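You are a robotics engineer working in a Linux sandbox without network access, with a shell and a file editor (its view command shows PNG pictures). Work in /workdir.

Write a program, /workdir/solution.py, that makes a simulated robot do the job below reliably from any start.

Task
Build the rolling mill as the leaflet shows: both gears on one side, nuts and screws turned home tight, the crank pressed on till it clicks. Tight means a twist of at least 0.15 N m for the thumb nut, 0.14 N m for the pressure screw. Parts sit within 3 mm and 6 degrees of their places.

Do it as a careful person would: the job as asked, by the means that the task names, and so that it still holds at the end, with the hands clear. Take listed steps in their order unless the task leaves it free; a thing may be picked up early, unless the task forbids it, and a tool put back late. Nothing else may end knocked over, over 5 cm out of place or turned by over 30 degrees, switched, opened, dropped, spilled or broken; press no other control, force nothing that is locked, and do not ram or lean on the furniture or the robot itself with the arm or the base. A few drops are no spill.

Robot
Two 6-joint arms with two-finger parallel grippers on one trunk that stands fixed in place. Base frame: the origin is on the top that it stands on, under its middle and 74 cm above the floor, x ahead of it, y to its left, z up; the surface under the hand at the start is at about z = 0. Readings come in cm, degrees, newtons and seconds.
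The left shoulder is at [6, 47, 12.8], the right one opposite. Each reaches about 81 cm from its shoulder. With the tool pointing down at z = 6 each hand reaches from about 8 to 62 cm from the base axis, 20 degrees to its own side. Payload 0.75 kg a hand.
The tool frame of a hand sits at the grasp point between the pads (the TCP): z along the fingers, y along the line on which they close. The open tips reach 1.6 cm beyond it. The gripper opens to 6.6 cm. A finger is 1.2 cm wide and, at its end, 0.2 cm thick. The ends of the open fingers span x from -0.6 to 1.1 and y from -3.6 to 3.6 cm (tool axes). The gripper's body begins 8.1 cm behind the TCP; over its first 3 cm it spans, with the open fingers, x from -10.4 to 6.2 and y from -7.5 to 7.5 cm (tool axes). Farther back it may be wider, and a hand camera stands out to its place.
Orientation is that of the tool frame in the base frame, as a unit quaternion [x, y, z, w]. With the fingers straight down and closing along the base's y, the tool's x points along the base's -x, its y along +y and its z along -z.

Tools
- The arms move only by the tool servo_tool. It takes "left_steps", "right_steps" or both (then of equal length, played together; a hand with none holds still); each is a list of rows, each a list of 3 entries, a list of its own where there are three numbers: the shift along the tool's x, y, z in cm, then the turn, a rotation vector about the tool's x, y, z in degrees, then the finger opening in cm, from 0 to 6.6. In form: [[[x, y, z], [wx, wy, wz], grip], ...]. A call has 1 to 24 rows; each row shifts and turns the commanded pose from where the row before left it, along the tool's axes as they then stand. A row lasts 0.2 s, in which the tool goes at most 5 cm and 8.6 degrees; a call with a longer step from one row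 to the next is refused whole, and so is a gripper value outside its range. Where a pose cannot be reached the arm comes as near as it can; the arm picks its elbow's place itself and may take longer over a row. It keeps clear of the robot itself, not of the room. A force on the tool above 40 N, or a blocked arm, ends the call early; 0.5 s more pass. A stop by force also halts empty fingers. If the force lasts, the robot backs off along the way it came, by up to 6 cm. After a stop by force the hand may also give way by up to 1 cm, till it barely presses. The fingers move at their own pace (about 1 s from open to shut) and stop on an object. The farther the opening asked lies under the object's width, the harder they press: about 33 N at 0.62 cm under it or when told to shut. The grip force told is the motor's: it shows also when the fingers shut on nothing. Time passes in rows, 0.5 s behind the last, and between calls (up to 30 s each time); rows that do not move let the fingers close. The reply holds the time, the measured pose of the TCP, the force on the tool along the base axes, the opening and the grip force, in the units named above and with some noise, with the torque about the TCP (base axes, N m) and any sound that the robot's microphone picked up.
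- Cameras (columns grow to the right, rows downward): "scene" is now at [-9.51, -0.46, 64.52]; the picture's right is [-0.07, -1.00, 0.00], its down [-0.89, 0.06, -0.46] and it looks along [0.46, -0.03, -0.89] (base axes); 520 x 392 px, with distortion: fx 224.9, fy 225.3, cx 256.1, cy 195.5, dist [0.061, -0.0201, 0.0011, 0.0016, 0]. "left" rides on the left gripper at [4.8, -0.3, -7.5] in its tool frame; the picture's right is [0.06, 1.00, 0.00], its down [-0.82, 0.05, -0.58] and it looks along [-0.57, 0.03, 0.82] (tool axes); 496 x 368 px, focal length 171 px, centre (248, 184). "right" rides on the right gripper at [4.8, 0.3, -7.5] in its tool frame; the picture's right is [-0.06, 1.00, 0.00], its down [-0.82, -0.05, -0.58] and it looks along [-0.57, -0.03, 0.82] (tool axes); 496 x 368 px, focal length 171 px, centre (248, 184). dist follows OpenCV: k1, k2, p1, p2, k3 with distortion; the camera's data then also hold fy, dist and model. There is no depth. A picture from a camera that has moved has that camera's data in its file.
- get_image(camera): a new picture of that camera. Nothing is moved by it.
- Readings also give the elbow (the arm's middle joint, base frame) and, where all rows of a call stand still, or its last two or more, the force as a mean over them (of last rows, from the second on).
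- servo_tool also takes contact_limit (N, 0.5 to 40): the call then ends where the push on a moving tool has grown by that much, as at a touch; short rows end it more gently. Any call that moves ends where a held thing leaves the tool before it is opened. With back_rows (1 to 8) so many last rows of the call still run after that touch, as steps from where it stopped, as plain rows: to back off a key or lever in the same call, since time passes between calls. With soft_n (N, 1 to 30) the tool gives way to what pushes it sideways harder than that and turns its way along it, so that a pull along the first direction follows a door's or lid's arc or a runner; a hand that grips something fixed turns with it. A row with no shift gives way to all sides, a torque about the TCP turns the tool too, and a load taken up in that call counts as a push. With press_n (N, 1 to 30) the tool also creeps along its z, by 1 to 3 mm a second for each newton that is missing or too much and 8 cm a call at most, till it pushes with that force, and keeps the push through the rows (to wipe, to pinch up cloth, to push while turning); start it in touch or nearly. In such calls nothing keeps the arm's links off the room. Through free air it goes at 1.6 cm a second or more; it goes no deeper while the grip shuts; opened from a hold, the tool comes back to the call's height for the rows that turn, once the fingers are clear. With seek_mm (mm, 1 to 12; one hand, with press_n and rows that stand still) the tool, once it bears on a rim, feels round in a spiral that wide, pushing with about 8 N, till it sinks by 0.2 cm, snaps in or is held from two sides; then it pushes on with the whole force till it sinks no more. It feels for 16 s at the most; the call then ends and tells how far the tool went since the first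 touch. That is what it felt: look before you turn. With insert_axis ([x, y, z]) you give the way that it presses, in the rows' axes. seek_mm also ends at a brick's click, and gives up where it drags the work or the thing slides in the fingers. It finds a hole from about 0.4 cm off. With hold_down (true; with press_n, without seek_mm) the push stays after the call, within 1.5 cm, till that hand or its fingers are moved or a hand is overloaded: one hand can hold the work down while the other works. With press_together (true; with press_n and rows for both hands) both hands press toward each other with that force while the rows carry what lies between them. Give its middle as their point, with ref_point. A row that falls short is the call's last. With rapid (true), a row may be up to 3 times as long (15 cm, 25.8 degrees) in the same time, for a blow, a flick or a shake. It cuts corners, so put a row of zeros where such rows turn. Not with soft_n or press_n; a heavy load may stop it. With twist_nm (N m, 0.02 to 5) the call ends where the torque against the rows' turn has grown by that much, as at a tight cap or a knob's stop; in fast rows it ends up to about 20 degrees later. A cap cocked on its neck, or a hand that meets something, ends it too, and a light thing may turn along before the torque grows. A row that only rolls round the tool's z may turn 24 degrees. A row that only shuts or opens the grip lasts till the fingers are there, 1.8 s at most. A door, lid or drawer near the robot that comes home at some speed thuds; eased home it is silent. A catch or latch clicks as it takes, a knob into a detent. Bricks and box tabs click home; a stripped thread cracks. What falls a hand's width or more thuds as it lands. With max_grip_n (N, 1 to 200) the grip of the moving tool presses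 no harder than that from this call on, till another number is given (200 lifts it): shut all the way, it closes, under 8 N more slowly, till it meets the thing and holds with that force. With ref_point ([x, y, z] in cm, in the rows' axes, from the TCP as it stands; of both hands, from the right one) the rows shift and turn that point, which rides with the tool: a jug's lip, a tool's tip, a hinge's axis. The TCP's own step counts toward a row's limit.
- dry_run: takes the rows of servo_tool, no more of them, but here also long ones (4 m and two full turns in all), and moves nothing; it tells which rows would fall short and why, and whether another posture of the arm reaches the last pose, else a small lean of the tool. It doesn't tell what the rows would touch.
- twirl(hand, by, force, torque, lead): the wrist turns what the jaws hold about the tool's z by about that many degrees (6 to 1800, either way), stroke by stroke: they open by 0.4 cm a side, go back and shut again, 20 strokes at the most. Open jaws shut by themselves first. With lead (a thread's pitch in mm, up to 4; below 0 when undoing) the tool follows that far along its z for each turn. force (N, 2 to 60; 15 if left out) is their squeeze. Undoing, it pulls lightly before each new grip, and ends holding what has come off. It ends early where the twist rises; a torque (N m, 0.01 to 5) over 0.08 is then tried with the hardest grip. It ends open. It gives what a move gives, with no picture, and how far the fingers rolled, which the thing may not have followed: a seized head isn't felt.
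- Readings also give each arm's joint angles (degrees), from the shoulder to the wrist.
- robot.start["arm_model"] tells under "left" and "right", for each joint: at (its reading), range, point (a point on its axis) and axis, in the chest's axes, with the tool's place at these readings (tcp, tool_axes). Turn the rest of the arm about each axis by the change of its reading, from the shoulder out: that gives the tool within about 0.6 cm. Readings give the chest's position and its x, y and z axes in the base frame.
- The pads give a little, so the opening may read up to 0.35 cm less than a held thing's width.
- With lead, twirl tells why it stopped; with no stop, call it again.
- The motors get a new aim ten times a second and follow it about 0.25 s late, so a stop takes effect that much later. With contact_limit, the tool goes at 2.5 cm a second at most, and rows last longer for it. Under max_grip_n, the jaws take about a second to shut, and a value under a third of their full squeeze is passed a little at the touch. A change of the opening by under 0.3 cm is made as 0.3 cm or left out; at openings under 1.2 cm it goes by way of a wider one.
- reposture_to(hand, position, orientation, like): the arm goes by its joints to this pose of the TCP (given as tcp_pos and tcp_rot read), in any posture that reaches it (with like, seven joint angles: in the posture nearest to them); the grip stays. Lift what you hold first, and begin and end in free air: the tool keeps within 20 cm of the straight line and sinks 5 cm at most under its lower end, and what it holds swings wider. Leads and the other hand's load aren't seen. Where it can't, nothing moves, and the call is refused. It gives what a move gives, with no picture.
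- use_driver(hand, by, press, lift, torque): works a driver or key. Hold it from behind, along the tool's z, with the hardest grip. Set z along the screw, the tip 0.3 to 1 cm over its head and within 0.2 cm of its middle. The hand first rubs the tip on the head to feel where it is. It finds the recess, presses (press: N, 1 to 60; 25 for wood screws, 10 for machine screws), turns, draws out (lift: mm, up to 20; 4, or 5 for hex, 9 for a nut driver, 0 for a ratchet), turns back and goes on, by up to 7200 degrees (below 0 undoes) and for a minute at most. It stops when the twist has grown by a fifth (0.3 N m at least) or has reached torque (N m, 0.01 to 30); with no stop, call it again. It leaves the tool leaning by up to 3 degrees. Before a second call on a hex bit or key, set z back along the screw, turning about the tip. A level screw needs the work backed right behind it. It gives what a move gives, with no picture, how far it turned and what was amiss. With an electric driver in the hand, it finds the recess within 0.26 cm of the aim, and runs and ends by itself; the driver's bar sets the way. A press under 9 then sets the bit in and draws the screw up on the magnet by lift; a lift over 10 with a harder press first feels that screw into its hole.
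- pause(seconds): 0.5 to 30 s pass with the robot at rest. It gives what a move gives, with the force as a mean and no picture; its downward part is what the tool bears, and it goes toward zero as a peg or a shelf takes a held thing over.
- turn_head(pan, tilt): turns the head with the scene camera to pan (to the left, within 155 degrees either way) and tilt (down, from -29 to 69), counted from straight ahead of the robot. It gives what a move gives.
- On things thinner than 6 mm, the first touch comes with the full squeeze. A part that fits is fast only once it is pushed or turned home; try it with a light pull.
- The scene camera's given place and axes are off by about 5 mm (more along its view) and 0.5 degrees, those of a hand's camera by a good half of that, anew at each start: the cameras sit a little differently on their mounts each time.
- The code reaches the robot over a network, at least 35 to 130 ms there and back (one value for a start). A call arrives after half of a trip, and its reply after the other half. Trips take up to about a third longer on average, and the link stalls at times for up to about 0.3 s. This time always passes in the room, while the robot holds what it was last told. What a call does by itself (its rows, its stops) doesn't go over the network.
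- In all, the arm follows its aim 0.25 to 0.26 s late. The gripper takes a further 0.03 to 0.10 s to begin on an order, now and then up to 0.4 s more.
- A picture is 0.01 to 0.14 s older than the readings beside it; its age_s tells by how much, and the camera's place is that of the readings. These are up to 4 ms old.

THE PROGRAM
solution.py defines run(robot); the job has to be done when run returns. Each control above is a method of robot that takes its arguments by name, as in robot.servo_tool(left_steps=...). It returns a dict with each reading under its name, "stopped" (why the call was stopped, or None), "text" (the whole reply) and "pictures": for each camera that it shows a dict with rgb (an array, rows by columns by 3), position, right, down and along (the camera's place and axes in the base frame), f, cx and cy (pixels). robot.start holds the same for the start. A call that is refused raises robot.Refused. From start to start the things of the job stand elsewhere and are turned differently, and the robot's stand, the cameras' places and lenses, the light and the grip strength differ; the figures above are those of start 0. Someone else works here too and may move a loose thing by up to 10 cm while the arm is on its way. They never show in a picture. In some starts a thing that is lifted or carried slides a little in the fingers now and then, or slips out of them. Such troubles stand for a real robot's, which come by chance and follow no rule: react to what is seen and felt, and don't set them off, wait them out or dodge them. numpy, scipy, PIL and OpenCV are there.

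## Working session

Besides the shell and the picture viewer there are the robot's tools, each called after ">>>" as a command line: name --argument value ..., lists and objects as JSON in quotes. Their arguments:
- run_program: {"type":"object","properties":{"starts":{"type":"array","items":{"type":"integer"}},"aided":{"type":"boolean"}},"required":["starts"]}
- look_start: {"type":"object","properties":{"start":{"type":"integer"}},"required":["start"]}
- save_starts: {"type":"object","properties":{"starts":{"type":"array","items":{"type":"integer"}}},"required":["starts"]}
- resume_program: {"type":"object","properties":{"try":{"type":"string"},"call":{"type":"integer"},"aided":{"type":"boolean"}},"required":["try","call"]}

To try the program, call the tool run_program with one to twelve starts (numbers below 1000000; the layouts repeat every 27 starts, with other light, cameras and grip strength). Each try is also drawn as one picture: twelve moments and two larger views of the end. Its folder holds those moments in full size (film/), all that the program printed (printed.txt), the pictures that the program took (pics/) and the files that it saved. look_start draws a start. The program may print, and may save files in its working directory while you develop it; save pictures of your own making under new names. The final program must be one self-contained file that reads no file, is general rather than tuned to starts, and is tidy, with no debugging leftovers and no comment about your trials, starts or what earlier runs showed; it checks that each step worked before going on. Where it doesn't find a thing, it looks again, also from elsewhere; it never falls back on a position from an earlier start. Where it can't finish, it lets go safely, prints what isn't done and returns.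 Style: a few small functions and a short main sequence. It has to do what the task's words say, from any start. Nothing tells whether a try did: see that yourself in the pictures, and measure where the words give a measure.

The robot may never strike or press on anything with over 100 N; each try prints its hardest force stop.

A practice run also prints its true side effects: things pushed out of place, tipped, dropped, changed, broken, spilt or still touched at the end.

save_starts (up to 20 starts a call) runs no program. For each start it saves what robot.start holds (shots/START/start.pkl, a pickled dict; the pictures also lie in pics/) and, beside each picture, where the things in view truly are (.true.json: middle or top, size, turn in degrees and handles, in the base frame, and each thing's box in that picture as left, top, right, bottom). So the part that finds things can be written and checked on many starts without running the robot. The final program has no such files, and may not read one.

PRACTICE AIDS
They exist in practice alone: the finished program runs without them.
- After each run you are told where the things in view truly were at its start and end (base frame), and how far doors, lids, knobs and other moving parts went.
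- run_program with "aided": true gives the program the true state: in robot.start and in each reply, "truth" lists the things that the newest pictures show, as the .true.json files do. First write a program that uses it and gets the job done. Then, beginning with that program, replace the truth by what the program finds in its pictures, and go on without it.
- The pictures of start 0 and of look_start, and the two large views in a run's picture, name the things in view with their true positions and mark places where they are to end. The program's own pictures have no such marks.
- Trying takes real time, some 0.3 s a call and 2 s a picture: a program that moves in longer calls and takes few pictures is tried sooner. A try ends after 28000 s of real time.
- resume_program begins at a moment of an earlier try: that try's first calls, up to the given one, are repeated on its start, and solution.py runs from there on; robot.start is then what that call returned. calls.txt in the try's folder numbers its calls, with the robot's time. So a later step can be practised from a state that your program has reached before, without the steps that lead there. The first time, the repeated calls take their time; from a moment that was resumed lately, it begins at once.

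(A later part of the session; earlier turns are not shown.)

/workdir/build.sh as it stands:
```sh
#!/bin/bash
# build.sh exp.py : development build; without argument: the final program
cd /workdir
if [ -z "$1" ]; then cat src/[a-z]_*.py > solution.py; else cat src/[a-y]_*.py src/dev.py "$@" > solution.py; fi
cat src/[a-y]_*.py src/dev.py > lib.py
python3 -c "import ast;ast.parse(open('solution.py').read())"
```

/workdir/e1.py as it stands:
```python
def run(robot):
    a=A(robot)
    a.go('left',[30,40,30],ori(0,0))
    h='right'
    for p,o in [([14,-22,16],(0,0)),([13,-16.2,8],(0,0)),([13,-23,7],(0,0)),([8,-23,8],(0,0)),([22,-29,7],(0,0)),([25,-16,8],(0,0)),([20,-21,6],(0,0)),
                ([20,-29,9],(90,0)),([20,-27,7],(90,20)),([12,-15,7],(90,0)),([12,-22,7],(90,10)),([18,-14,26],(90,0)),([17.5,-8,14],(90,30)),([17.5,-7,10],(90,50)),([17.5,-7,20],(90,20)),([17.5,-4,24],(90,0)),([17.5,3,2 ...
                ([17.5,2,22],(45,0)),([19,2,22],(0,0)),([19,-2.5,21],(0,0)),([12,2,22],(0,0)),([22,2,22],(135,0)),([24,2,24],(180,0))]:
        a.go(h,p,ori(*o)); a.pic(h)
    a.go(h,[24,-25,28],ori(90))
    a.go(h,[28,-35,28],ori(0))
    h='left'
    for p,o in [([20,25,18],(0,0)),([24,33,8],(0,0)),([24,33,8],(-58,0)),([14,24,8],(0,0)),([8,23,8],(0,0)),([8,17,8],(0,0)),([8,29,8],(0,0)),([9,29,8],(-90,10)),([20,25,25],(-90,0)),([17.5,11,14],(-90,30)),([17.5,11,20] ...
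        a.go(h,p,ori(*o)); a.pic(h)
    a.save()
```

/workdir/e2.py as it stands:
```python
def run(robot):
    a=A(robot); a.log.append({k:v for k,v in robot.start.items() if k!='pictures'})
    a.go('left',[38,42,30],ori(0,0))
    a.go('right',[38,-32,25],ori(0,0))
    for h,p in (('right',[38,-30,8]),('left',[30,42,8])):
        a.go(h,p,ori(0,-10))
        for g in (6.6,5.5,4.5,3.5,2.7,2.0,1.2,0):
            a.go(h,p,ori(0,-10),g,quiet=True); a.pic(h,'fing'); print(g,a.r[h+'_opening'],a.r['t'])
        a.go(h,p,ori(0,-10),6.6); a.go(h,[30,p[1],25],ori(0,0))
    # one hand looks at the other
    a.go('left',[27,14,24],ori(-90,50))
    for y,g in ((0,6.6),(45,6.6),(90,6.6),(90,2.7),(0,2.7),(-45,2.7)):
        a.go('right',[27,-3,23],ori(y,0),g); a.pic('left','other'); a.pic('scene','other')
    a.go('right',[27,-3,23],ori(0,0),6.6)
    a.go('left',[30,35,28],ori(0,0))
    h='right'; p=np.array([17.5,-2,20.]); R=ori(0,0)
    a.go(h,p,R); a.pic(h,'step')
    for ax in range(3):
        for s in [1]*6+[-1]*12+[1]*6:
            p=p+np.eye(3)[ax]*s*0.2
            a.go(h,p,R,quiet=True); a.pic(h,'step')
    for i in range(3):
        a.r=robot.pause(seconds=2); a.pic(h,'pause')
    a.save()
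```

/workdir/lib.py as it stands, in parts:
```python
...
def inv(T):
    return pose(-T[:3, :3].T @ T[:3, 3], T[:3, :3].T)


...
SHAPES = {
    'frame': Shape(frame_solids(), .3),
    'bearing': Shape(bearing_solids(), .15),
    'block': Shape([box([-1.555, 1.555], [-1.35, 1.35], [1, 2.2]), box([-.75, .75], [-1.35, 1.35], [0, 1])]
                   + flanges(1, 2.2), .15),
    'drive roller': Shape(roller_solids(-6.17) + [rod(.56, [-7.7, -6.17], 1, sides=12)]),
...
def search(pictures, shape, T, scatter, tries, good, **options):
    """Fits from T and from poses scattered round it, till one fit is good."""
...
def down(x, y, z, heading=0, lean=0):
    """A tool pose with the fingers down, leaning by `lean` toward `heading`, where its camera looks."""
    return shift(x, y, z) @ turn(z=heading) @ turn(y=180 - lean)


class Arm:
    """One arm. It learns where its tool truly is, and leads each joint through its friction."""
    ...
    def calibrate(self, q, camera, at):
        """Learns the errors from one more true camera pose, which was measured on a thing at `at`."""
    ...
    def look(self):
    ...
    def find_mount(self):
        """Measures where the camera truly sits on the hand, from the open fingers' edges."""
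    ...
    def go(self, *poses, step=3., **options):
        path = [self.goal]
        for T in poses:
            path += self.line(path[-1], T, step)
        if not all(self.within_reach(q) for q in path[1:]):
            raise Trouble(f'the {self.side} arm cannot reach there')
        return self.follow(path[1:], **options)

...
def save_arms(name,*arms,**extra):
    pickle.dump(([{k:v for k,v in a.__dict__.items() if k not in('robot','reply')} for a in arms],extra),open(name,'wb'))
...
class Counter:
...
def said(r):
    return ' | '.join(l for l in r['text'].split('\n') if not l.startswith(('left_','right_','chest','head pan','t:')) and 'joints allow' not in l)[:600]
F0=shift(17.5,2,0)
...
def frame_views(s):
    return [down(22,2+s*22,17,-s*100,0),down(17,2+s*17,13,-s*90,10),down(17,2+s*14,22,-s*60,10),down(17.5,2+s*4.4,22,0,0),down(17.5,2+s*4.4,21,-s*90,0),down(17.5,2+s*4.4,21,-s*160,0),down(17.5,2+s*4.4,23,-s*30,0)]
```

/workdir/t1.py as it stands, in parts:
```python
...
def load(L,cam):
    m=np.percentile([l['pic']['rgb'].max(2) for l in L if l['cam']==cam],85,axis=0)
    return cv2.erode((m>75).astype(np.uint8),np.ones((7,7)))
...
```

```bash
cd /workdir && cat src/c_vision.py src/d_arm.py
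```

```text
# ---------------------------------------------------------------- pictures

def sample(image, uv):
    uv = np.asarray(uv, np.float32)
    values = cv2.remap(image, uv.reshape(len(uv), -1, 2), None, cv2.INTER_LINEAR)
    return values.reshape(uv.shape[:-1] + image.shape[2:])


class Picture:
    """A picture with its camera's pose T; `free` marks the pixels that the hand does not cover."""

    def __init__(self, data):
        R = Rotation.from_matrix(np.c_[data['right'], data['down'], data['along']]).as_matrix()
        self.T, self.rgb = pose(data['position'], R), data['rgb']
        self.f = np.array([data['f'], data.get('fy', data['f'])])
        self.c = np.array([data['cx'], data['cy']]) - .5
        self.dist = np.array(data.get('dist', np.zeros(5)), float)
        self.smooth = cv2.GaussianBlur(self.rgb.astype(np.float32), (0, 0), .6)
        self.free = np.ones(self.rgb.shape[:2], np.uint8)

    def project(self, points):
        p = move(inv(self.T), points)
        x, y = (p[:, :2] / np.maximum(p[:, 2:], .1)).T
        k1, k2, p1, p2, _ = self.dist
        r = np.minimum(x * x + y * y, 4)
        g = 1 + r * (k1 + r * k2) + 2 * p1 * y + 2 * p2 * x
        return np.c_[x * g + p2 * r, y * g + p1 * r] * self.f + self.c

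    def rays(self, uv):
        uv = (np.array(uv, float).reshape(-1, 1, 2) - self.c) / self.f
        xy = cv2.undistortPoints(uv, np.eye(3), self.dist)[:, 0]
        return unit(np.c_[xy, np.ones(len(xy))]) @ self.T[:3, :3].T

    def at_height(self, uv, z):
        rays = self.rays(uv)
        return self.T[:3, 3] + rays * (z - self.T[2, 3]) / np.minimum(rays[:, 2:], -.01)

    def silhouette(self, solids, T):
        mask = np.zeros_like(self.free)
        for corners in solids:
            points = move(T, corners)
            if ((points - self.T[:3, 3]) @ self.T[:3, 2]).max() > .3:
                uv = np.round(self.project(points).clip(-3000, 3000) * 8).astype(np.int32)
                cv2.fillConvexPoly(mask, cv2.convexHull(uv), 1, shift=3)
        return mask

    def outline(self, shape, T, others=()):
        """The shape's visible edge points, their pixels, their outward normals there and which are rims."""
        eye = self.T[:3, 3]
        edges, rim = shape.seen_from(move(inv(T), eye))
        if not len(edges):
            return np.zeros((0, 3)), np.zeros((0, 2)), np.zeros((0, 2)), rim
        p, t, n1, n2 = edges.transpose(1, 0, 2)
        uv, along, out = (self.project(move(T, p + .05 * d)) for d in (0, t, n1 + n2))
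        normals = unit(along - uv) @ [[0, 1], [-1, 0]]
        normals *= np.where((normals * (out - uv)).sum(1) < 0, -1, 1)[:, None]
        depth = (move(T, p) - eye) @ self.T[:3, 2]
        ok = (depth > 1) & (norm(along - uv) * depth > .01 * self.f[0]) & (sample(self.free, uv[:, None])[:, 0] > 0)
        for other, place in others:
            ok &= ~other.hides(move(inv(place), eye), move(inv(place) @ T, p))
        return p[ok], uv[ok], normals[ok], rim[ok]

    def nearest_edges(self, uv, normals, reach):
        """How far along each normal the nearest colour step lies, and how clear it is (0 to 1)."""
        r = max(2.5 * reach, 2)
        d = np.arange(-r - 1, r + 1.01, .5)
        lines = uv[:, None] + d[:, None] * normals[:, None]
        side = (normals @ [[0, 1], [-1, 0]])[:, None]
        profile = sum(sample(self.smooth, lines + k * side) for k in (-1, 0, 1)) / 3
        g = norm(profile[:, 2:] - profile[:, :-2]) * (sample(self.free, lines[:, 1:-1]) > 0)
        before, here, after = g[:, :-2], g[:, 1:-1], g[:, 2:]
        clear = (here >= after) * (here > before) * here ** 2 / (here ** 2 + 36)
        k = np.arange(len(uv)), (clear * np.exp(-.3 * (d[2:-2] / reach) ** 2)).argmax(1)
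        fine = .25 * (before - after)[k] / np.minimum((before - 2 * here + after)[k], -1e-6)
        return d[2:-2][k[1]] + fine.clip(-.5, .5), clear[k]


def fit(pictures, shape, T, spread=(2, 2, 2, .15, .15, .15), reaches=(4, 3, 2, 1.5, 1, 1), others=()):
    """Moves the shape from about T onto the pictures' edges. Gives its pose and the share of rims that match."""
    start, prior = T, np.diag(1 / np.square(spread))
    for reach in reaches:
        rows = []
        for picture in pictures:
            p, uv, normals, rim = picture.outline(shape, T, others)
            if len(p):
                C = inv(picture.T) @ T
                seen = move(C, p)
                a = normals * picture.f / seen[:, 2:]
                G = np.c_[a, -(a * seen[:, :2]).sum(1) / seen[:, 2]] @ C[:3, :3]
                rows.append((np.c_[G, np.cross(p, G)], *picture.nearest_edges(uv, normals, reach), rim))
        if sum(row[3].sum() for row in rows) < 10:
            return T, 0
        J, gap, clear, rim = map(np.concatenate, zip(*rows))
        off, step = untwist(inv(start) @ T), np.zeros(6)
        for _ in range(4):
            weight = clear / (reach ** 2 + ((gap - J @ step) / .4) ** 2)
            step = np.linalg.solve(J.T @ (J * weight[:, None]) + prior, J.T @ (weight * gap) - prior @ off)
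        T = T @ twist(step)
    return T, np.mean((clear * (np.abs(gap - J @ step) < .7))[rim])


def search(pictures, shape, T, scatter, tries, good, **options):
    """Fits from T and from poses scattered round it, till one fit is good."""
    best = T, -1
    for k in range(tries):
        guess = T @ twist(RNG.normal(size=6) * scatter * (k > 0))
        best = max(best, fit(pictures, shape, guess, **options), key=lambda found: found[1])
        if best[1] > good:
            break
    return best


# ---------------------------------------------------------------- the arms

UPPER_ARM, FOREARM, HAND, ELBOW_OFFSET = 30.594, 30., 19.97, np.arctan(.2)
LOWEST, HIGHEST = np.radians([[-170, -100, 33, -170, -100, -170], [170, 66, 174, 170, 122, 170]])
DEAD_BAND = np.radians([.15, .62, .36, .15, .18, .2])
CALIBRATION_SPREAD = np.r_[np.radians([2, 1.5, 1.5, 4, 3, 3]), .6, .6, .4, np.radians([.5, .5]),
                           .05, .05, .05, np.radians([.3, .3, .3])]
OPEN = 6.6


def about(axis, radians):
    return cv2.Rodrigues(axis * radians)[0]


def down(x, y, z, heading=0, lean=0):
    """A tool pose with the fingers down, leaning by `lean` toward `heading`, where its camera looks."""
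    return shift(x, y, z) @ turn(z=heading) @ turn(y=180 - lean)


class Arm:
    """One arm. It learns where its tool truly is, and leads each joint through its friction."""

    def __init__(self, robot, side):
        self.robot, self.side, self.sign = robot, side, 1 if side == 'left' else -1
        self.shoulder = np.add(robot.start['chest position'], robot.start['arm_model'][side]['point'][1])
        self.errors, self.sightings = np.zeros(len(CALIBRATION_SPREAD)), []
        self.note(robot.start)
        self.aim, self.goal, self.droop, self.way = self.q, self.q, np.zeros(6), np.zeros(6)
        self.grip = OPEN
        self.told_mount = self.mount = inv(self.forward(self.q)) @ Picture(robot.start['pictures'][side]).T

    # Kinematics as read from the motors.

    def forward(self, q):
        waist, forearm = about(Z, q[0]), about(Y, q[1] + q[2])
        wrist = self.elbow(q) + waist @ forearm[:, 2] * FOREARM
        R = waist @ forearm @ about(Z, q[3]) @ about(Y, q[4]) @ about(Z, q[5])
        return pose(wrist + HAND * R[:, 2], R)

    def elbow(self, q):
        return self.shoulder + about(Z, q[0]) @ about(Y, q[1] + ELBOW_OFFSET)[:, 2] * UPPER_ARM

    def backward(self, T, near):
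        """The joint angles for a tool pose, with the wrist turned like `near`."""
        x, y, z = wrist = T[:3, 3] - HAND * T[:3, 2] - self.shoulder
        bend = np.arccos(np.clip((wrist @ wrist - UPPER_ARM ** 2 - FOREARM ** 2) / (2 * UPPER_ARM * FOREARM), -1, 1))
        lift = np.arctan2(np.hypot(x, y), z) - np.arctan2(FOREARM * np.sin(bend), UPPER_ARM + FOREARM * np.cos(bend))
        R = (about(Z, np.arctan2(y, x)) @ about(Y, lift + bend)).T @ T[:3, :3]
        sign = 1 if R[0, 2] * np.cos(near[3]) + R[1, 2] * np.sin(near[3]) >= 0 else -1
        roll, pitch = np.arctan2(sign * R[1, 2], sign * R[0, 2]), sign * np.arccos(np.clip(R[2, 2], -1, 1))
        rest = (about(Z, roll) @ about(Y, pitch)).T @ R
        return np.array([np.arctan2(y, x), lift - ELBOW_OFFSET, bend + ELBOW_OFFSET, roll, pitch,
                         np.arctan2(rest[1, 0], rest[0, 0])])

    # True kinematics: the joints' zero errors, their sag and a shift of the base are added.

    def joint_errors(self, q, errors):
        reach = np.sin(q[1] + q[2])
        return errors[:6] + np.r_[0, errors[9] * (reach + np.sin(q[1] + ELBOW_OFFSET) - 1.3), errors[10] * (reach - .8), 0, 0, 0]

    def tool_at(self, q, errors):
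        return pose(errors[6:9]) @ self.forward(q + self.joint_errors(q, errors))

    def camera_at(self, q, errors):
        return self.tool_at(q, errors) @ self.mount @ twist(errors[11:])

    def joints_for(self, T, near=np.zeros(6)):
        q = self.backward(pose(-self.errors[6:9]) @ T, near)
        return q - self.joint_errors(q - self.errors[:6], self.errors)

    def within_reach(self, q):
        """Inside the joints' ranges, with the left elbow kept in from the wall."""
        return np.all((LOWEST < q) & (q < HIGHEST)) and self.elbow(q)[1] < abs(self.shoulder[1]) + 8

    @property
    def tool(self):
        return self.tool_at(self.q, self.errors)

    def calibrate(self, q, camera, at):
        """Learns the errors from one more true camera pose, which was measured on a thing at `at`."""
        self.sightings.append((q, inv(camera) @ pose(at), pose(-np.array(at))))

        def misfit(errors):
            gaps = [untwist(A @ self.camera_at(joints, errors) @ B) for joints, B, A in self.sightings]
            return np.r_[np.ravel(gaps / np.repeat([.05, .004], 3)), errors / CALIBRATION_SPREAD]
        self.errors = least_squares(misfit, self.errors, x_scale=CALIBRATION_SPREAD, loss='soft_l1', f_scale=2,
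                                    max_nfev=6).x

    # Readings and pictures.

    def note(self, reply):
        self.reply, self.opening = reply, reply[self.side + '_opening']
        T = pose(reply[self.side + '_tcp_pos'], Rotation.from_quat(reply[self.side + '_tcp_rot']).as_matrix())
        self.q = self.backward(T, np.radians(reply[self.side + '_joint angles'][1:]) * -self.sign)
        return reply

    def look(self):
        picture = Picture(self.robot.get_image(camera=self.side)['pictures'][self.side])
        picture.q = self.backward(picture.T @ inv(self.told_mount), self.q)
        picture.T, picture.tool = self.camera_at(picture.q, self.errors), self.tool_at(picture.q, self.errors)
        covered = picture.silhouette(fingers(self.opening), picture.T @ inv(self.mount))
        covered[310:] = 1
        picture.free = cv2.erode(1 - covered, np.ones((5, 5), np.uint8), borderValue=0)
        return picture

    def find_mount(self):
        """Measures where the camera truly sits on the hand, from the open fingers' edges."""
        picture = self.look()
        picture.T, picture.free = self.mount, np.ones_like(picture.free)
        hand, match = fit([picture], fingertips(self.opening), pose(), (.3, .3, .3, .004, .004, .004),
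                          (10, 8, 8, 6, 6, 4, 3, 2, 1.5, 1, 1))
        self.mount = inv(hand) @ self.mount
        return match

    # Motion.

    def line(self, start, T, step):
        """Joint angles along the straight way from the joint angles `start` to the tool pose T."""
        end, begin = self.joints_for(T, start), self.tool_at(start, self.errors)[:3, 3]
        count = int(max(norm(T[:3, 3] - begin) / step, np.degrees(np.abs(end - start)).max() / min(6, 4 * step))) + 1
        path = []
        for t in np.arange(1, count + 1) / count:
            q = start + t * (end - start)
            path.append(self.joints_for(pose(begin + t * (T[:3, 3] - begin), self.tool_at(q, self.errors)[:3, :3]), q))
        return path

    def rows_to(self, aim):
        """The servo rows that take the commanded pose to these joint angles."""
        start, end = self.forward(self.aim), self.forward(aim)
        d = untwist(inv(start) @ end)
        count = int(max(norm(d[:3]) / 4.9, np.degrees(norm(d[3:])) / 8.5)) + 1
        self.aim = aim
        return [[(about(d[3:], -k / count) @ d[:3] / count).tolist(), np.degrees(d[3:] / count).tolist(), self.grip]
                for k in range(count)]

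    def follow(self, path, free=True, **options):
        """Moves through joint angles. After a move in free air it learns how far the arm droops."""
        rows = []
        for q in path:
            self.way = np.clip(self.way + np.degrees(q - self.goal) / .15, -1, 1)
            rows += self.rows_to(q - self.droop + DEAD_BAND * self.way)
            self.goal = q
        for k in range(0, len(rows), 24):
            if self.call('servo_tool', **{self.side + '_steps': rows[k:k + 24]}, **options)['stopped']:
                self.settle()
                return False
        if free:
            self.droop, self.goal = self.droop + np.clip(self.q - self.goal, -.03, .03), self.q
        return True

    def call(self, control, **options):
        return self.note(getattr(self.robot, control)(**options))

    def settle(self):
        """Takes up the commanded pose again after the robot has set it to where the arm stands."""
        self.aim, self.goal, self.way = self.q, self.q, np.zeros(6)

    def go(self, *poses, step=3., **options):
        path = [self.goal]
        for T in poses:
            path += self.line(path[-1], T, step)
        if not all(self.within_reach(q) for q in path[1:]):
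            raise Trouble(f'the {self.side} arm cannot reach there')
        return self.follow(path[1:], **options)

    def set_grip(self, opening, **options):
        self.grip = float(np.clip(opening, 0, OPEN))
        self.call('servo_tool', **{self.side + '_steps': [[[0, 0, 0], [0, 0, 0], self.grip]]}, **options)
```

```bash
cd /workdir && cat src/dev.py exp/common.py; cat exp/e8.py
```

```text
# ================================================================ development helpers
import pickle, time, os
np.set_printoptions(suppress=True, linewidth=200, precision=2)
def show(T):
    d=untwist(T); return np.r_[d[:3],np.degrees(d[3:])].round(2)
def draw(pic,items=(),scale=3,crop=None,gamma=0.7,others=()):
    im=(255*(pic.rgb[:,:,::-1]/255.)**gamma).astype(np.uint8); im=cv2.resize(im,None,fx=scale,fy=scale,interpolation=cv2.INTER_CUBIC); U=[]
    for i,(shape,T) in enumerate(items):
        shape=SHAPES[shape] if isinstance(shape,str) else shape
        _,uv,n,rim=pic.outline(shape,T,others); U.append(uv)
        for u in uv: cv2.circle(im,tuple(np.round(((u+.5)*scale-.5)*16).astype(int)),10,[(0,0,255),(0,255,0),(255,0,255),(255,255,0)][i%4],-1,cv2.LINE_AA,4)
    if crop is True:
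        U=U[0]; lo,hi=(U.min(0),U.max(0)) if len(U) else (np.zeros(2),np.ones(2)*50)
        crop=np.r_[lo-20,hi+20].clip(0)
    if crop is not None:
        c=(np.array(crop)*scale).astype(int); im=im[c[1]:c[3],c[0]:c[2]]
    return cv2.rotate(im,cv2.ROTATE_180) if not pic.dist.any() else im
def tile(ims,out,cols=4,size=400,tall=None):
    R=[]; tall=tall or size
    for im in ims:
        s=min(size/im.shape[1],tall/im.shape[0]); x=cv2.resize(im,None,fx=s,fy=s,interpolation=cv2.INTER_AREA)[:tall,:size]; t=np.zeros((tall,size,3),np.uint8); t[:x.shape[0],:x.shape[1]]=x; R.append(t)
    while len(R)%cols: R.append(np.zeros((tall,size,3),np.uint8))
    cv2.imwrite(out,np.vstack([np.hstack(R[i:i+cols]) for i in range(0,len(R),cols)]))
def save_arms(name,*arms,**extra):
    pickle.dump(([{k:v for k,v in a.__dict__.items() if k not in('robot','reply')} for a in arms],extra),open(name,'wb'))
def load_arms(name,robot):
    states,extra=pickle.load(open(name,'rb')); arms=[]
    for s in states:
        a=Arm.__new__(Arm); a.__dict__.update(s); a.robot=robot; arms.append(a)
    return arms,extra
class Counter:
    def __init__(s,robot): s.r=robot; s.n=0; s.start=robot.start; s.Refused=robot.Refused; s.truth=robot.start.get('truth')
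    def __getattr__(s,name):
        f=getattr(s.r,name)
        def g(**k):
            s.n+=1; r=f(**k)
            if r.get('truth'): s.truth=r['truth']
            return r
        return g
def said(r):
    return ' | '.join(l for l in r['text'].split('\n') if not l.startswith(('left_','right_','chest','head pan','t:')) and 'joints allow' not in l)[:600]
F0=shift(17.5,2,0)
def calib(a,views):
    for T in views:
        a.go(T); p=a.look()
        F,m=search([p],SHAPES['frame'],F0,[.7,.7,.5,.02,.02,.03],40,.66,reaches=(8,6,5,4,3,2,2,1.5,1,1))
        if m>.55: a.calibrate(p.q,F0@inv(F)@p.T,[17.5,2,9])
        print(a.side,'cal',round(m,2),show(inv(F0)@F),'err',(a.tool-T)[:3,3])
def frame_views(s):
    return [down(22,2+s*22,17,-s*100,0),down(17,2+s*17,13,-s*90,10),down(17,2+s*14,22,-s*60,10),down(17.5,2+s*4.4,22,0,0),down(17.5,2+s*4.4,21,-s*90,0),down(17.5,2+s*4.4,21,-s*160,0),down(17.5,2+s*4.4,23,-s*30,0)]
def truth(robot,name,near=None):
    c=[t for t in robot.truth if name in t['name']]
    return min(c,key=lambda t:norm(np.array(t['centre'][:2])-near)) if near is not None else c[0]
IMS=[]
def snap(p,items,g=.7,crop=True,others=()): IMS.append(draw(p,items,4,crop,g,others))
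def flush(n='dbg.png',cols=4):
    if IMS: tile(IMS[-12:],n,cols,450)
def err_at(a,T,pt):
    A=pose(move(T,pt)); return show(inv(A)@a.tool@inv(T)@A)
def approach(a,T,pt,way=-Z,tol=.04,tries=14):
    side=unit(np.cross(Z,T[:3,3]-a.shoulder))
    for k in range(tries):
        d0=a.droop
        a.go(pose(-1.6*way+.5*side)@T,pose(-.6*way)@T,T,step=.7)
        e=err_at(a,T,pt)
        if k: a.droop=d0+(a.droop-d0)*max(.35,1/(k+1))
        if norm(e[:3]-way*(e[:3]@way))<tol and abs(e[:3]@way)<.15: break
    print('  approach',k+1,e); return e
def pick(a,kind,T,G,width,wide=1.6,sd=(.5,.5,.3,.03,.03,.15),reaches=(8,6,4,3,2,1.5,1,1)):
    sh=SHAPES[kind]; P=T@G; hi=lambda T:shift(z=max(0,a.tool[2,3]-T[2,3]))@T
    a.set_grip(6.6); H=P@shift(z=-6); a.go(hi(H),H); p=a.look(); T,m=search([p],sh,T,np.array(sd)/3,20,.75,spread=sd,reaches=reaches); snap(p,[(kind,T)]); print('seen',kind,round(m,2),show(T))
    P=T@G; a.grip=min(6.6,width+wide); a.go(P@shift(z=-3),step=1.5); a.go(P@shift(z=-1),step=1); a.go(P,step=.7); print('  at grasp',err_at(a,P,[0,0,0]))
    G=inv(a.tool)@T; a.set_grip(0); print('  opening',a.opening,a.reply[a.side+'_grip_force'],err_at(a,P,[0,0,0]))
    a.go(shift(z=1.5)@P,step=.7,free=False); a.go(shift(z=6)@P,step=1.5); return inhand(a,kind,G)
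def inhand(a,kind,G,p=None,others=()):
    p=p or a.look(); T,m=search([p],SHAPES[kind],p.tool@G,[.1,.1,.1,.02,.02,.02],8,.75,spread=(.3,.3,.3,.06,.06,.06),others=others); G2=inv(p.tool)@T
    print('  inhand',round(m,2),'change',show(inv(G)@G2),'y',round(G2[1,3],2),a.opening); snap(p,[(kind,T)],others=others); return G2
def sight(a,kind,G,base,F=F0):
    p=a.look(); oth=[(SHAPES[kind],p.tool@G)]
    F,m=fit([p],base,F,reaches=(5,4,3,2,1.5,1,1),others=oth); G=inhand(a,kind,G,p); print('  frame',round(m,2),show(inv(F0)@F))
    IMS[-1]=draw(p,[(kind,p.tool@G),(base,F)],4,True); return F,G
def insert(a,kind,G,entry,depth,base,way=-Z,tries=4,gap=.25,push=.8,tol=.04):
    F=F0
    a.go(pose(-way*1.)@F@entry@inv(G),step=1.5)
    for k in range(tries):
        F,G=sight(a,kind,G,base,F); T=F@entry@inv(G); approach(a,pose(-gap*way)@T,G[:3,3],way,tol)
        for d in (.15,push):
            a.go(pose(d*way)@T,step=.4,free=False); e=err_at(a,T,G[:3,3]); print('  push',d,e,a.reply[a.side+'_force'],said(a.reply))
        if e[:3]@way>min(.35,depth*.6): break
        a.go(pose(-way*.8)@T,step=1,free=False)
    else: return False,F,G
    for d in np.arange(depth,push,-2)[::-1]:
        a.go(pose(d*way)@T,step=.7,free=False); e=err_at(a,T,G[:3,3]); print('  deep',round(d,2),e,a.reply[a.side+'_force'],said(a.reply))
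    return True,F,G
def release(a,width,up=10):
    T=a.tool; a.set_grip(width+1.); print('  released',said(a.reply)); a.go(T@shift(z=-2),step=.7,free=False); a.go(shift(z=up)@T@shift(z=-2),step=1.5)
def grip(p,z,y,back=1.0,x=.37):
    "tool pose whose pad point (back cm behind the tip) lies at p"
    return axes(p,z,y)@shift(-x,0,back-1.63)
def setup(robot):
    L,R=Arm(robot,'left'),Arm(robot,'right')
    for a in (L,R):
        a.go(down(30,a.sign*32,26,-a.sign*50)); a.find_mount()
    for a in (R,L):
        calib(a,frame_views(a.sign)[:5]); a.go(down(24,a.sign*22,26,-a.sign*30))
    return L,R
def stack(*items): return Shape(frame_solids()+[move(T,s) for k,T in items for s in SHAPES[k].solids],.3)
def resume(robot,f):
    (L,R),x=load_arms('/workdir/runs/'+f,robot); L.note(robot.start); R.note(robot.start); return L,R,x
def facing(T,G,heading):
    "of the two half-turns of a grip, the one whose camera looks nearest to heading"
    return max((G,turn(z=180)@G),key=lambda g:-(T@g)[:3,0]@turn(z=heading)[:3,0])
def roll(a,deg,rate=24,tail=(),head=(),**o):
    n=int(np.ceil(abs(deg)/rate)); rows=[[[0,0,0],[0,0,0],g] for g in head]+[[[0,0,0],[0,0,deg/n],a.grip]]*n+[[[0,0,0],[0,0,0],g] for g in tail]
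    if tail: a.grip=tail[-1]
    r=a.call('servo_tool',**{a.side+'_steps':rows},**o); d=np.r_[0,0,0,0,0,np.radians(deg)]
    if r['stopped']: a.settle()
    else: a.aim=a.aim+d; a.goal=a.goal+d
    return r
def tq(a): return round(float(np.array(a.reply[a.side+'_moment'])@a.forward(a.q)[:3,2]),3)
def zfit(a,kind,T,base,F):
    p=a.look(); F,m0=fit([p],base,F,others=[(SHAPES[kind],T)]); T2,m=fit([p],SHAPES[kind],T,(.3,.3,.5,.05,.05,.001),(6,4,3,2,1.5,1,1)); snap(p,[(kind,T2)]); print('   sees',kind,round(m,2),show(inv(F)@T2)[:5]); return T2
def run(robot):
    robot=Counter(robot); L,R,x=resume(robot,'010_start0/s2.pkl'); B=stack(('bridge',shift(z=15.6))); a=R
    try:
        a.go(down(24,-14,10,0)); p=a.look()
        T,m=max((fit([p],SHAPES['screw'],shift(24.1,-12.6,2.3)@turn(z=y)@turn(y=90)@shift(z=-3),(.5,.5,.5,.1,.03,.001),(6,4,3,2,1.5,1,1)) for y in range(-40,20,5)),key=lambda r:r[1]); snap(p,[('screw',T)]); print(m,show(T))
        T=axes(T[:3,3],T[:3,2],np.cross(T[:3,2],X if False else -Z)); print(T)
        G=grip([0,0,5.42],turn(y=20)[:3,0],Y,.7); print(show(T@G))
        G=pick(a,'screw',T,G,2.96,sd=(.3,.3,.3,.03,.03,.001),reaches=(4,3,2,1.5,1,1)); print(show(G))
        E=max((shift(0,-4.4,17.4)@turn(z=y) for y in range(0,360,10)),key=lambda E:(E@inv(G))[:3,2]@[.25,1,0])
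        H=shift(z=3)@F0@E@inv(G); print(show(H),np.degrees(a.joints_for(H))); a.go(down(24,-16,24,70,20),shift(z=2)@H,H,step=2.5); print(np.degrees(a.q),err_at(a,H,[0,0,0]))
        ok,F,G=insert(a,'screw',G,E,1.2,B,tries=3,push=.8); print('calls',robot.n+109); save_arms('s3.pkl',L,R,F=F,G=G)
        S=a.tool@G; release(a,2.96,4); S=zfit(a,'screw',S,B,F)
        a.go(down(17.5,-6,30,80),down(17.5,-2.4,27,80)); S=zfit(a,'screw',S,B,F); print('calls',robot.n+109); save_arms('s4.pkl',L,R,F=F)
        for k in range(5):
            roll(a,-165-np.degrees(a.goal[5]))
            P=axes(np.r_[move(F,[0,-4.4,0])[:2],S[2,3]+6.4],-Z,a.tool[:3,1]); a.go(P,step=.5)
            a.set_grip(0,max_grip_n=10); q0=a.q[5]; t0=tq(a); r=roll(a,330,twist_nm=.15)
            print(k,'t',r['t'],'turned',np.degrees(a.q[5]-q0).round(1),'tq',t0,tq(a),'pos',(a.tool-P)[:3,3],a.opening,r['right_grip_force'],r['stopped'],said(r))
            a.set_grip(5); S=zfit(a,'screw',axes(S[:3,3],Z,Y),B,F)
    finally: flush()
```

View /workdir/start0/pics/000_scene.png

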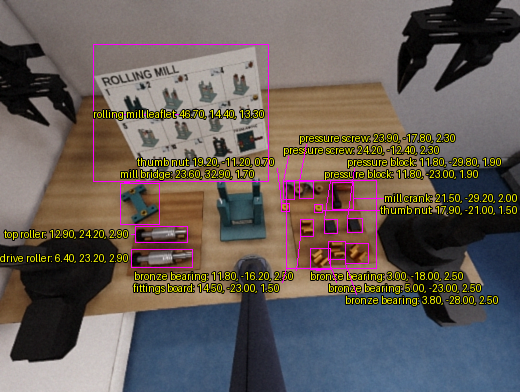

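```bash
cd /workdir && ls shots/2 shots/2/pics; python3 -c "
import json
d=json.load(open('shots/2/pics/000_scene.true.json')) if __import__('os').path.exists('shots/2/pics/000_scene.true.json') else None
print(json.dumps(d)[:5000])
"; ls runs/005_start27 runs/005_start27/pics | head -80; cat mont.py
```

```text
shots/2:
pics
start.pkl

shots/2/pics:
000_left.json
000_left.png
000_left.true.json
000_right.json
000_right.png
000_right.true.json
000_scene.json
000_scene.png
000_scene.true.json
{"time_s": 0.0, "things": [{"name": "bronze bearing", "centre": [2.9, -12.8, 2.5], "size": [2.7, 3.8, 3.4], "yaw": 92.0, "tilt": 0, "foot_top_z": [0.8, 4.2], "box": [304, 262, 317, 280]}, {"name": "bronze bearing", "centre": [5.0, -23.0, 2.5], "size": [2.7, 3.8, 3.4], "yaw": -90.0, "tilt": 0, "foot_top_z": [0.8, 4.2], "box": [339, 260, 355, 278]}, {"name": "bronze bearing", "centre": [5.7, -32.9, 2.5], "size": [2.7, 3.8, 3.4], "yaw": 96.0, "tilt": 0, "foot_top_z": [0.8, 4.2], "box": [374, 263, 393, 280]}, {"name": "bronze bearing", "centre": [14.5, -13.7, 2.5], "size": [2.7, 3.8, 3.4], "yaw": -52.0, "tilt": 0, "foot_top_z": [0.8, 4.2], "box": [305, 224, 321, 241]}, {"name": "pressure block", "centre": [11.8, -23.0, 1.9], "size": [2.7, 3.8, 2.2], "yaw": -90.0, "tilt": 0, "foot_top_z": [0.8, 3.0], "box": [338, 238, 350, 252]}, {"name": "pressure block", "centre": [11.8, -29.8, 1.9], "size": [2.7, 3.8, 2.2], "yaw": -90.0, "tilt": 0, "foot_top_z": [0.8, 3.0], "box": [361, 241, 374, 256]}, {"name": "drive roller", "centre": [3.0, 25.7, 2.9], "size": [3.4, 3.4, 14.9], "yaw": -84.0, "tilt": 90, "foot_top_z": [1.2, 4.6], "box": [151, 238, 203, 261]}, {"name": "top roller", "centre": [9.6, 25.7, 2.9], "size": [3.4, 3.4, 13.0], "yaw": -85.0, "tilt": 90, "foot_top_z": [1.2, 4.6], "box": [163,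 219, 207, 239]}, {"name": "mill bridge", "centre": [20.4, 31.4, 1.7], "size": [11.0, 7.2, 1.8], "yaw": 37.0, "tilt": 0, "foot_top_z": [0.8, 2.6], "box": [164, 183, 196, 218]}, {"name": "thumb nut", "centre": [24.8, -11.2, 0.7], "size": [2.2, 2.2, 1.4], "yaw": 67.0, "tilt": 0, "foot_top_z": [0.0, 1.4], "box": [301, 201, 308, 208]}, {"name": "pressure screw", "centre": [24.0, -15.8, 3.8], "size": [3.0, 3.0, 6.0], "yaw": 90.0, "tilt": 0, "foot_top_z": [0.8, 6.8], "box": [317, 196, 328, 207]}, {"name": "thumb nut", "centre": [17.9, -21.0, 1.5], "size": [2.2, 2.2, 1.4], "yaw": 90.0, "tilt": 0, "foot_top_z": [0.8, 2.2], "box": [331, 222, 339, 230]}, {"name": "pressure screw", "centre": [24.0, -22.2, 3.8], "size": [3.0, 3.0, 6.0], "yaw": 90.0, "tilt": 0, "foot_top_z": [0.8, 6.8], "box": [337, 199, 349, 209]}, {"name": "mill crank", "centre": [21.5, -29.2, 2.0], "size": [8.4, 2.4, 7.3], "yaw": 0.0, "tilt": 90, "foot_top_z": [0.8, 3.2], "box": [349, 207, 373, 231]}, {"name": "mill frame", "centre": [17.5, 2.0, 8.9], "size": [13.2, 15.0, 17.8], "yaw": -90.0, "tilt": 0, "foot_top_z": [0.0, 17.8], "box": [240, 184, 287, 244]}, {"name": "rolling mill leaflet", "centre": [45.5, -4.7, 13.3], "size": [42.0, 19.3, 26.5], "yaw": -104.0, "tilt": 0, "foot_top_z": [0.0, 26.5], "box": [230, 68, 382, 193]}]}
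runs/005_start27:
calls.txt
film
film.png
log.pkl
pics
printed.txt
solution.py

runs/005_start27/pics:
000_left.json
000_left.png
000_right.json
000_right.png
000_scene.json
000_scene.png
004_right.json
004_right.png
006_right.json
006_right.png
008_right.json
008_right.png
010_right.json
010_right.png
013_right.json
013_right.png
015_right.json
015_right.png
017_right.json
017_right.png
020_right.json
020_right.png
022_right.json
022_right.png
024_right.json
024_right.png
026_right.json
026_right.png
029_right.json
029_right.png
031_right.json
031_right.png
033_right.json
033_right.png
035_right.json
035_right.png
038_right.json
038_right.png
040_right.json
040_right.png
042_right.json
042_right.png
045_right.json
045_right.png
047_right.json
047_right.png
049_right.json
049_right.png
052_right.json
052_right.png
054_right.json
054_right.png
059_left.json
059_left.png
061_left.json
061_left.png
064_left.json
064_left.png
066_left.json
066_left.png
068_left.json
068_left.png
070_left.json
070_left.png
073_left.json
073_left.png
075_left.json
075_left.png
077_left.json
077_left.png
import sys, cv2, numpy as np
def mont(files, out, cols=2, scale=1.0, crop=None):
    ims=[]
    for f in files:
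        im=cv2.imread(f) if isinstance(f,str) else f
        if crop: im=im[crop[1]:crop[3],crop[0]:crop[2]]
        im=cv2.resize(im,None,fx=scale,fy=scale,interpolation=cv2.INTER_CUBIC)
        if isinstance(f,str): cv2.putText(im,f[-28:],(3,12),0,0.4,(0,255,255),1)
        ims.append(im)
    H=max(i.shape[0] for i in ims); W=max(i.shape[1] for i in ims)
    rows=(len(ims)+cols-1)//cols
    M=np.zeros((rows*H,cols*W,3),np.uint8)
    for k,i in enumerate(ims):
        M[(k//cols)*H:(k//cols)*H+i.shape[0],(k%cols)*W:(k%cols)*W+i.shape[1]]=i
    cv2.imwrite(out,M)
if __name__=='__main__':
    mont(sys.argv[4:],sys.argv[1],int(sys.argv[2]),float(sys.argv[3]))
```

```bash
cd /workdir && mkdir -p old && mv t*.py e1.py e2.py e3.py old/ && cat > exp/e9.py <<'EOF'
def run(robot):
    robot=Counter(robot); L,R=Arm(robot,'left'),Arm(robot,'right'); log=[]; t0=time.time()
    def keep(a,p,tag):
        log.append(dict(side=a.side,tag=tag,q=p.q,rgb=p.rgb,f=p.f,c=p.c,opening=a.opening,truth=robot.truth))
    for a in (L,R):
        a.go(down(30,a.sign*32,26,-a.sign*50)); keep(a,a.look(),'mount'); print('mount',round(a.find_mount(),2),end=' ')
    for a in (R,L):
        ms=[]
        for T in frame_views(a.sign)[:6]:
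            a.go(T); p=a.look(); keep(a,p,'frame')
            F,m=search([p],SHAPES['frame'],F0,[.7,.7,.5,.02,.02,.03],40,.66,reaches=(8,6,5,4,3,2,2,1.5,1,1)); ms.append(round(float(m),2))
            if m>.55: a.calibrate(p.q,F0@inv(F)@p.T,[17.5,2,9])
        print(a.side,ms,end=' ')
        a.go(down(20,a.sign*18,24,-a.sign*60))
        V=[(24,-17,12,0),(24,-29,12,0),(14,-29,12,0),(14,-17,12,0),(5,-21,12,0),(4,-29,12,0),(8,-29,12,-90),(8,-18,12,-90),(20,-18,12,-90),(20,-29,12,-90),(15,-23,12,-170)] if a is R else [(22,22,12,0),(22,30,12,0),(12,23,11,0),(5,22,9,0),(9,22,11,90),(21,26,12,90)]
        for v in V:
            try:
                ok=a.go(down(*v))
                if not ok: print('stopped',v,said(a.reply))
                keep(a,a.look(),'survey')
            except Trouble as e: print(v,e)
        a.go(down(24,a.sign*28,26,-a.sign*30))
    save_arms('survey.pkl',L,R,log=log,start=robot.start); print('real',round(time.time()-t0),'sim',a.reply['t'])
EOF
./build.sh exp/common.py exp/e9.py
```

```text
(no output)
```

>>> run_program --starts '[0,1,2]' --aided true

```text
start 0: the program ran to its end; ended at 99 s after 63 calls; force stops 0; side effects: none; picture: runs/013_start0/film.png
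truly, at the start (base frame, cm): bronze bearing middle [3.0, -18.0, 2.5], turned 123.0 degrees; bronze bearing middle [5.0, -23.0, 2.5], turned -90.0 degrees; bronze bearing middle [3.8, -28.0, 2.5], turned 127.0 degrees; bronze bearing middle [11.8, -16.2, 2.5], turned -90.0 degrees; pressure block middle [11.8, -23.0, 1.9], turned -90.0 degrees; pressure block middle [11.8, -29.8, 1.9], turned -90.0 degrees; drive roller middle [6.4, 23.2, 2.9], turned -76.0 degrees; top roller middle [12.9, 24.2, 2.9], turned -77.0 degrees; mill bridge middle [23.6, 32.9, 1.7], turned -148.0 degrees; thumb nut middle [19.2, -11.2, 0.7], turned 139.0 degrees; pressure screw middle [24.2, -12.4, 2.3], turned 168.0 degrees; thumb nut middle [17.9, -21.0, 1.5], turned 90.0 degrees; pressure screw middle [23.9, -17.8, 2.3], turned 145.0 degrees; mill crank middle [21.5, -29.2, 2.0], turned 0.0 degrees; rolling mill leaflet middle [46.7, 14.4, 13.3], turned -76.0 degrees; fittings board middle [14.5, -23.0, 1.5], turned -90.0 degrees
truly, at the end (base frame, cm): bronze bearing middle [3.0, -18.0, 2.5], turned 123.0 degrees; bronze bearing middle [5.0, -23.0, 2.5], turned -90.0 degrees; bronze bearing middle [3.8, -28.0, 2.5], turned 127.0 degrees; bronze bearing middle [11.8, -16.2, 2.5], turned -90.0 degrees; pressure block middle [11.8, -23.0, 1.9], turned -90.0 degrees; pressure block middle [11.8, -29.8, 1.9], turned -90.0 degrees; drive roller middle [6.4, 23.2, 2.9], turned -76.0 degrees; top roller middle [12.9, 24.2, 2.9], turned -77.0 degrees; mill bridge middle [23.6, 32.9, 1.7], turned -148.0 degrees; thumb nut middle [19.2, -11.2, 0.7], turned 139.0 degrees; pressure screw middle [24.2, -12.4, 2.3], turned 168.0 degrees; thumb nut middle [17.9, -21.0, 1.5], turned 90.0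 degrees; pressure screw middle [23.9, -17.8, 2.3], turned 145.0 degrees; mill crank middle [21.5, -29.2, 2.0], turned 0.0 degrees; roller board middle [14.9, 23.5, 1.6], turned -90.0 degrees; fittings board middle [14.5, -23.0, 1.5], turned -90.0 degrees
mount 0.93 mount 0.96 right [0.71, 0.74, 0.74, 0.75, 0.7, 0.71] (8, -29, 12, -90) the right arm cannot reach there
(8, -18, 12, -90) the right arm cannot reach there
left [0.68, 0.66, 0.68, 0.66, 0.66, 0.56] (9, 22, 11, 90) the left arm cannot reach there
real 42 sim 98.8

start 1: the program ran to its end; ended at 97 s after 65 calls; force stops 0; side effects: none; picture: runs/013_start1/film.png
truly, at the start (base frame, cm): bronze bearing middle [11.3, -17.2, 2.5], turned 66.0 degrees; bronze bearing middle [4.2, -23.7, 2.5], turned -89.0 degrees; bronze bearing middle [2.6, -33.0, 2.5], turned -32.0 degrees; bronze bearing middle [16.0, -11.2, 1.7], turned 96.0 degrees; pressure block middle [11.0, -23.6, 1.9], turned -89.0 degrees; pressure block middle [11.1, -30.4, 1.9], turned -89.0 degrees; drive roller middle [5.9, 21.8, 2.9], turned -62.0 degrees; top roller middle [12.5, 22.0, 2.9], turned -67.0 degrees; mill bridge middle [21.3, 20.4, 1.7], turned -96.0 degrees; thumb nut middle [17.0, -16.0, 1.5], turned 91.0 degrees; pressure screw middle [31.1, -28.7, 1.0], turned 15.0 degrees; thumb nut middle [15.8, -23.0, 1.5], turned 45.0 degrees; pressure screw middle [25.5, -16.0, 2.3], turned 79.0 degrees; mill crank middle [20.8, -29.7, 2.0], turned 1.0 degrees; fittings board middle [13.7, -23.6, 1.5], turned -89.0 degrees; rolling mill leaflet middle [48.0, 4.0, 13.3], turned -70.0 degrees
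truly, at the end (base frame, cm): bronze bearing middle [11.3, -17.2, 2.5], turned 66.0 degrees; bronze bearing middle [4.2, -23.7, 2.5], turned -89.0 degrees; bronze bearing middle [2.6, -33.0, 2.5], turned -32.0 degrees; bronze bearing middle [16.0, -11.2, 1.7], turned 96.0 degrees; pressure block middle [11.0, -23.6, 1.9], turned -89.0 degrees; pressure block middle [11.1, -30.4, 1.9], turned -89.0 degrees; drive roller middle [5.9, 21.8, 2.9], turned -62.0 degrees; top roller middle [12.5, 22.0, 2.9], turned -67.0 degrees; mill bridge middle [21.3, 20.4, 1.7], turned -96.0 degrees; thumb nut middle [17.0, -16.0, 1.5], turned 91.0 degrees; pressure screw middle [31.1, -28.7, 1.0], turned 15.0 degrees; thumb nut middle [15.8, -23.0, 1.5], turned 45.0 degrees; pressure screw middle [25.5, -16.0, 2.3], turned 79.0 degrees; mill crank middle [20.8, -29.7, 2.0], turned 1.0 degrees; fittings board middle [13.7, -23.6, 1.5], turned -89.0 degrees; roller board middle [14.4, 21.1, 1.6], turned -96.0 degrees
mount 0.97 mount 0.98 right [0.84, 0.86, 0.89, 0.83, 0.84, 0.79] (8, -18, 12, -90) the right arm cannot reach there
left [0.9, 0.89, 0.92, 0.77, 0.87, 0.78] (9, 22, 11, 90) the left arm cannot reach there
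real 35 sim 96.6

start 2: the program ran to its end; ended at 95 s after 63 calls; force stops 0; side effects: none; picture: runs/013_start2/film.png
truly, at the start (base frame, cm): bronze bearing middle [2.9, -12.8, 2.5], turned 92.0 degrees; bronze bearing middle [5.0, -23.0, 2.5], turned -90.0 degrees; bronze bearing middle [5.7, -32.9, 2.5], turned 96.0 degrees; bronze bearing middle [14.5, -13.7, 2.5], turned -52.0 degrees; pressure block middle [11.8, -23.0, 1.9], turned -90.0 degrees; pressure block middle [11.8, -29.8, 1.9], turned -90.0 degrees; drive roller middle [3.0, 25.7, 2.9], turned -84.0 degrees; top roller middle [9.6, 25.7, 2.9], turned -85.0 degrees; mill bridge middle [20.4, 31.4, 1.7], turned 37.0 degrees; thumb nut middle [24.8, -11.2, 0.7], turned 67.0 degrees; pressure screw middle [24.0, -15.8, 3.8], turned 90.0 degrees; thumb nut middle [17.9, -21.0, 1.5], turned 90.0 degrees; pressure screw middle [24.0, -22.2, 3.8], turned 90.0 degrees; mill crank middle [21.5, -29.2, 2.0], turned 0.0 degrees; mill frame middle [17.5, 2.0, 8.9], turned -90.0 degrees; rolling mill leaflet middle [45.5, -4.7, 13.3], turned -104.0 degrees
truly, at the end (base frame, cm): bronze bearing middle [2.9, -12.8, 2.5], turned 92.0 degrees; bronze bearing middle [5.0, -23.0, 2.5], turned -90.0 degrees; bronze bearing middle [5.7, -32.9, 2.5], turned 96.0 degrees; bronze bearing middle [14.5, -13.7, 2.5], turned -52.0 degrees; pressure block middle [11.8, -23.0, 1.9], turned -90.0 degrees; pressure block middle [11.8, -29.8, 1.9], turned -90.0 degrees; drive roller middle [3.0, 25.7, 2.9], turned -84.0 degrees; top roller middle [9.6, 25.7, 2.9], turned -85.0 degrees; mill bridge middle [20.4, 31.4, 1.7], turned 37.0 degrees; thumb nut middle [24.8, -11.2, 0.7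], turned 67.0 degrees; pressure screw middle [24.0, -15.8, 3.8], turned 90.0 degrees; thumb nut middle [17.9, -21.0, 1.5], turned 90.0 degrees; pressure screw middle [24.0, -22.2, 3.8], turned 90.0 degrees; mill crank middle [21.5, -29.2, 2.0], turned 0.0 degrees; fittings board middle [14.5, -23.0, 1.5], turned -90.0 degrees; roller board middle [11.4, 24.7, 1.6], turned -98.0 degrees
mount 0.97 mount 0.99 right [0.88, 0.87, 0.9, 0.83, 0.83, 0.78] (8, -29, 12, -90) the right arm cannot reach there
(8, -18, 12, -90) the right arm cannot reach there
left [0.91, 0.94, 0.93, 0.77, 0.91, 0.82] (9, 22, 11, 90) the left arm cannot reach there
real 35 sim 94.7
```

```bash
cd /workdir && sed -i 's/(8,-29,12,-90),(8,-18,12,-90)/(7,-29,12,90),(9,-19,12,70)/; s/(9,22,11,90)/(10,25,11,-90)/' exp/e9.py && sed -i "s/print(a.side,ms,end=' ')/print(a.side,min(ms),end=' ')/" exp/e9.py && ./build.sh exp/common.py exp/e9.py
```

```text
(no output)
```

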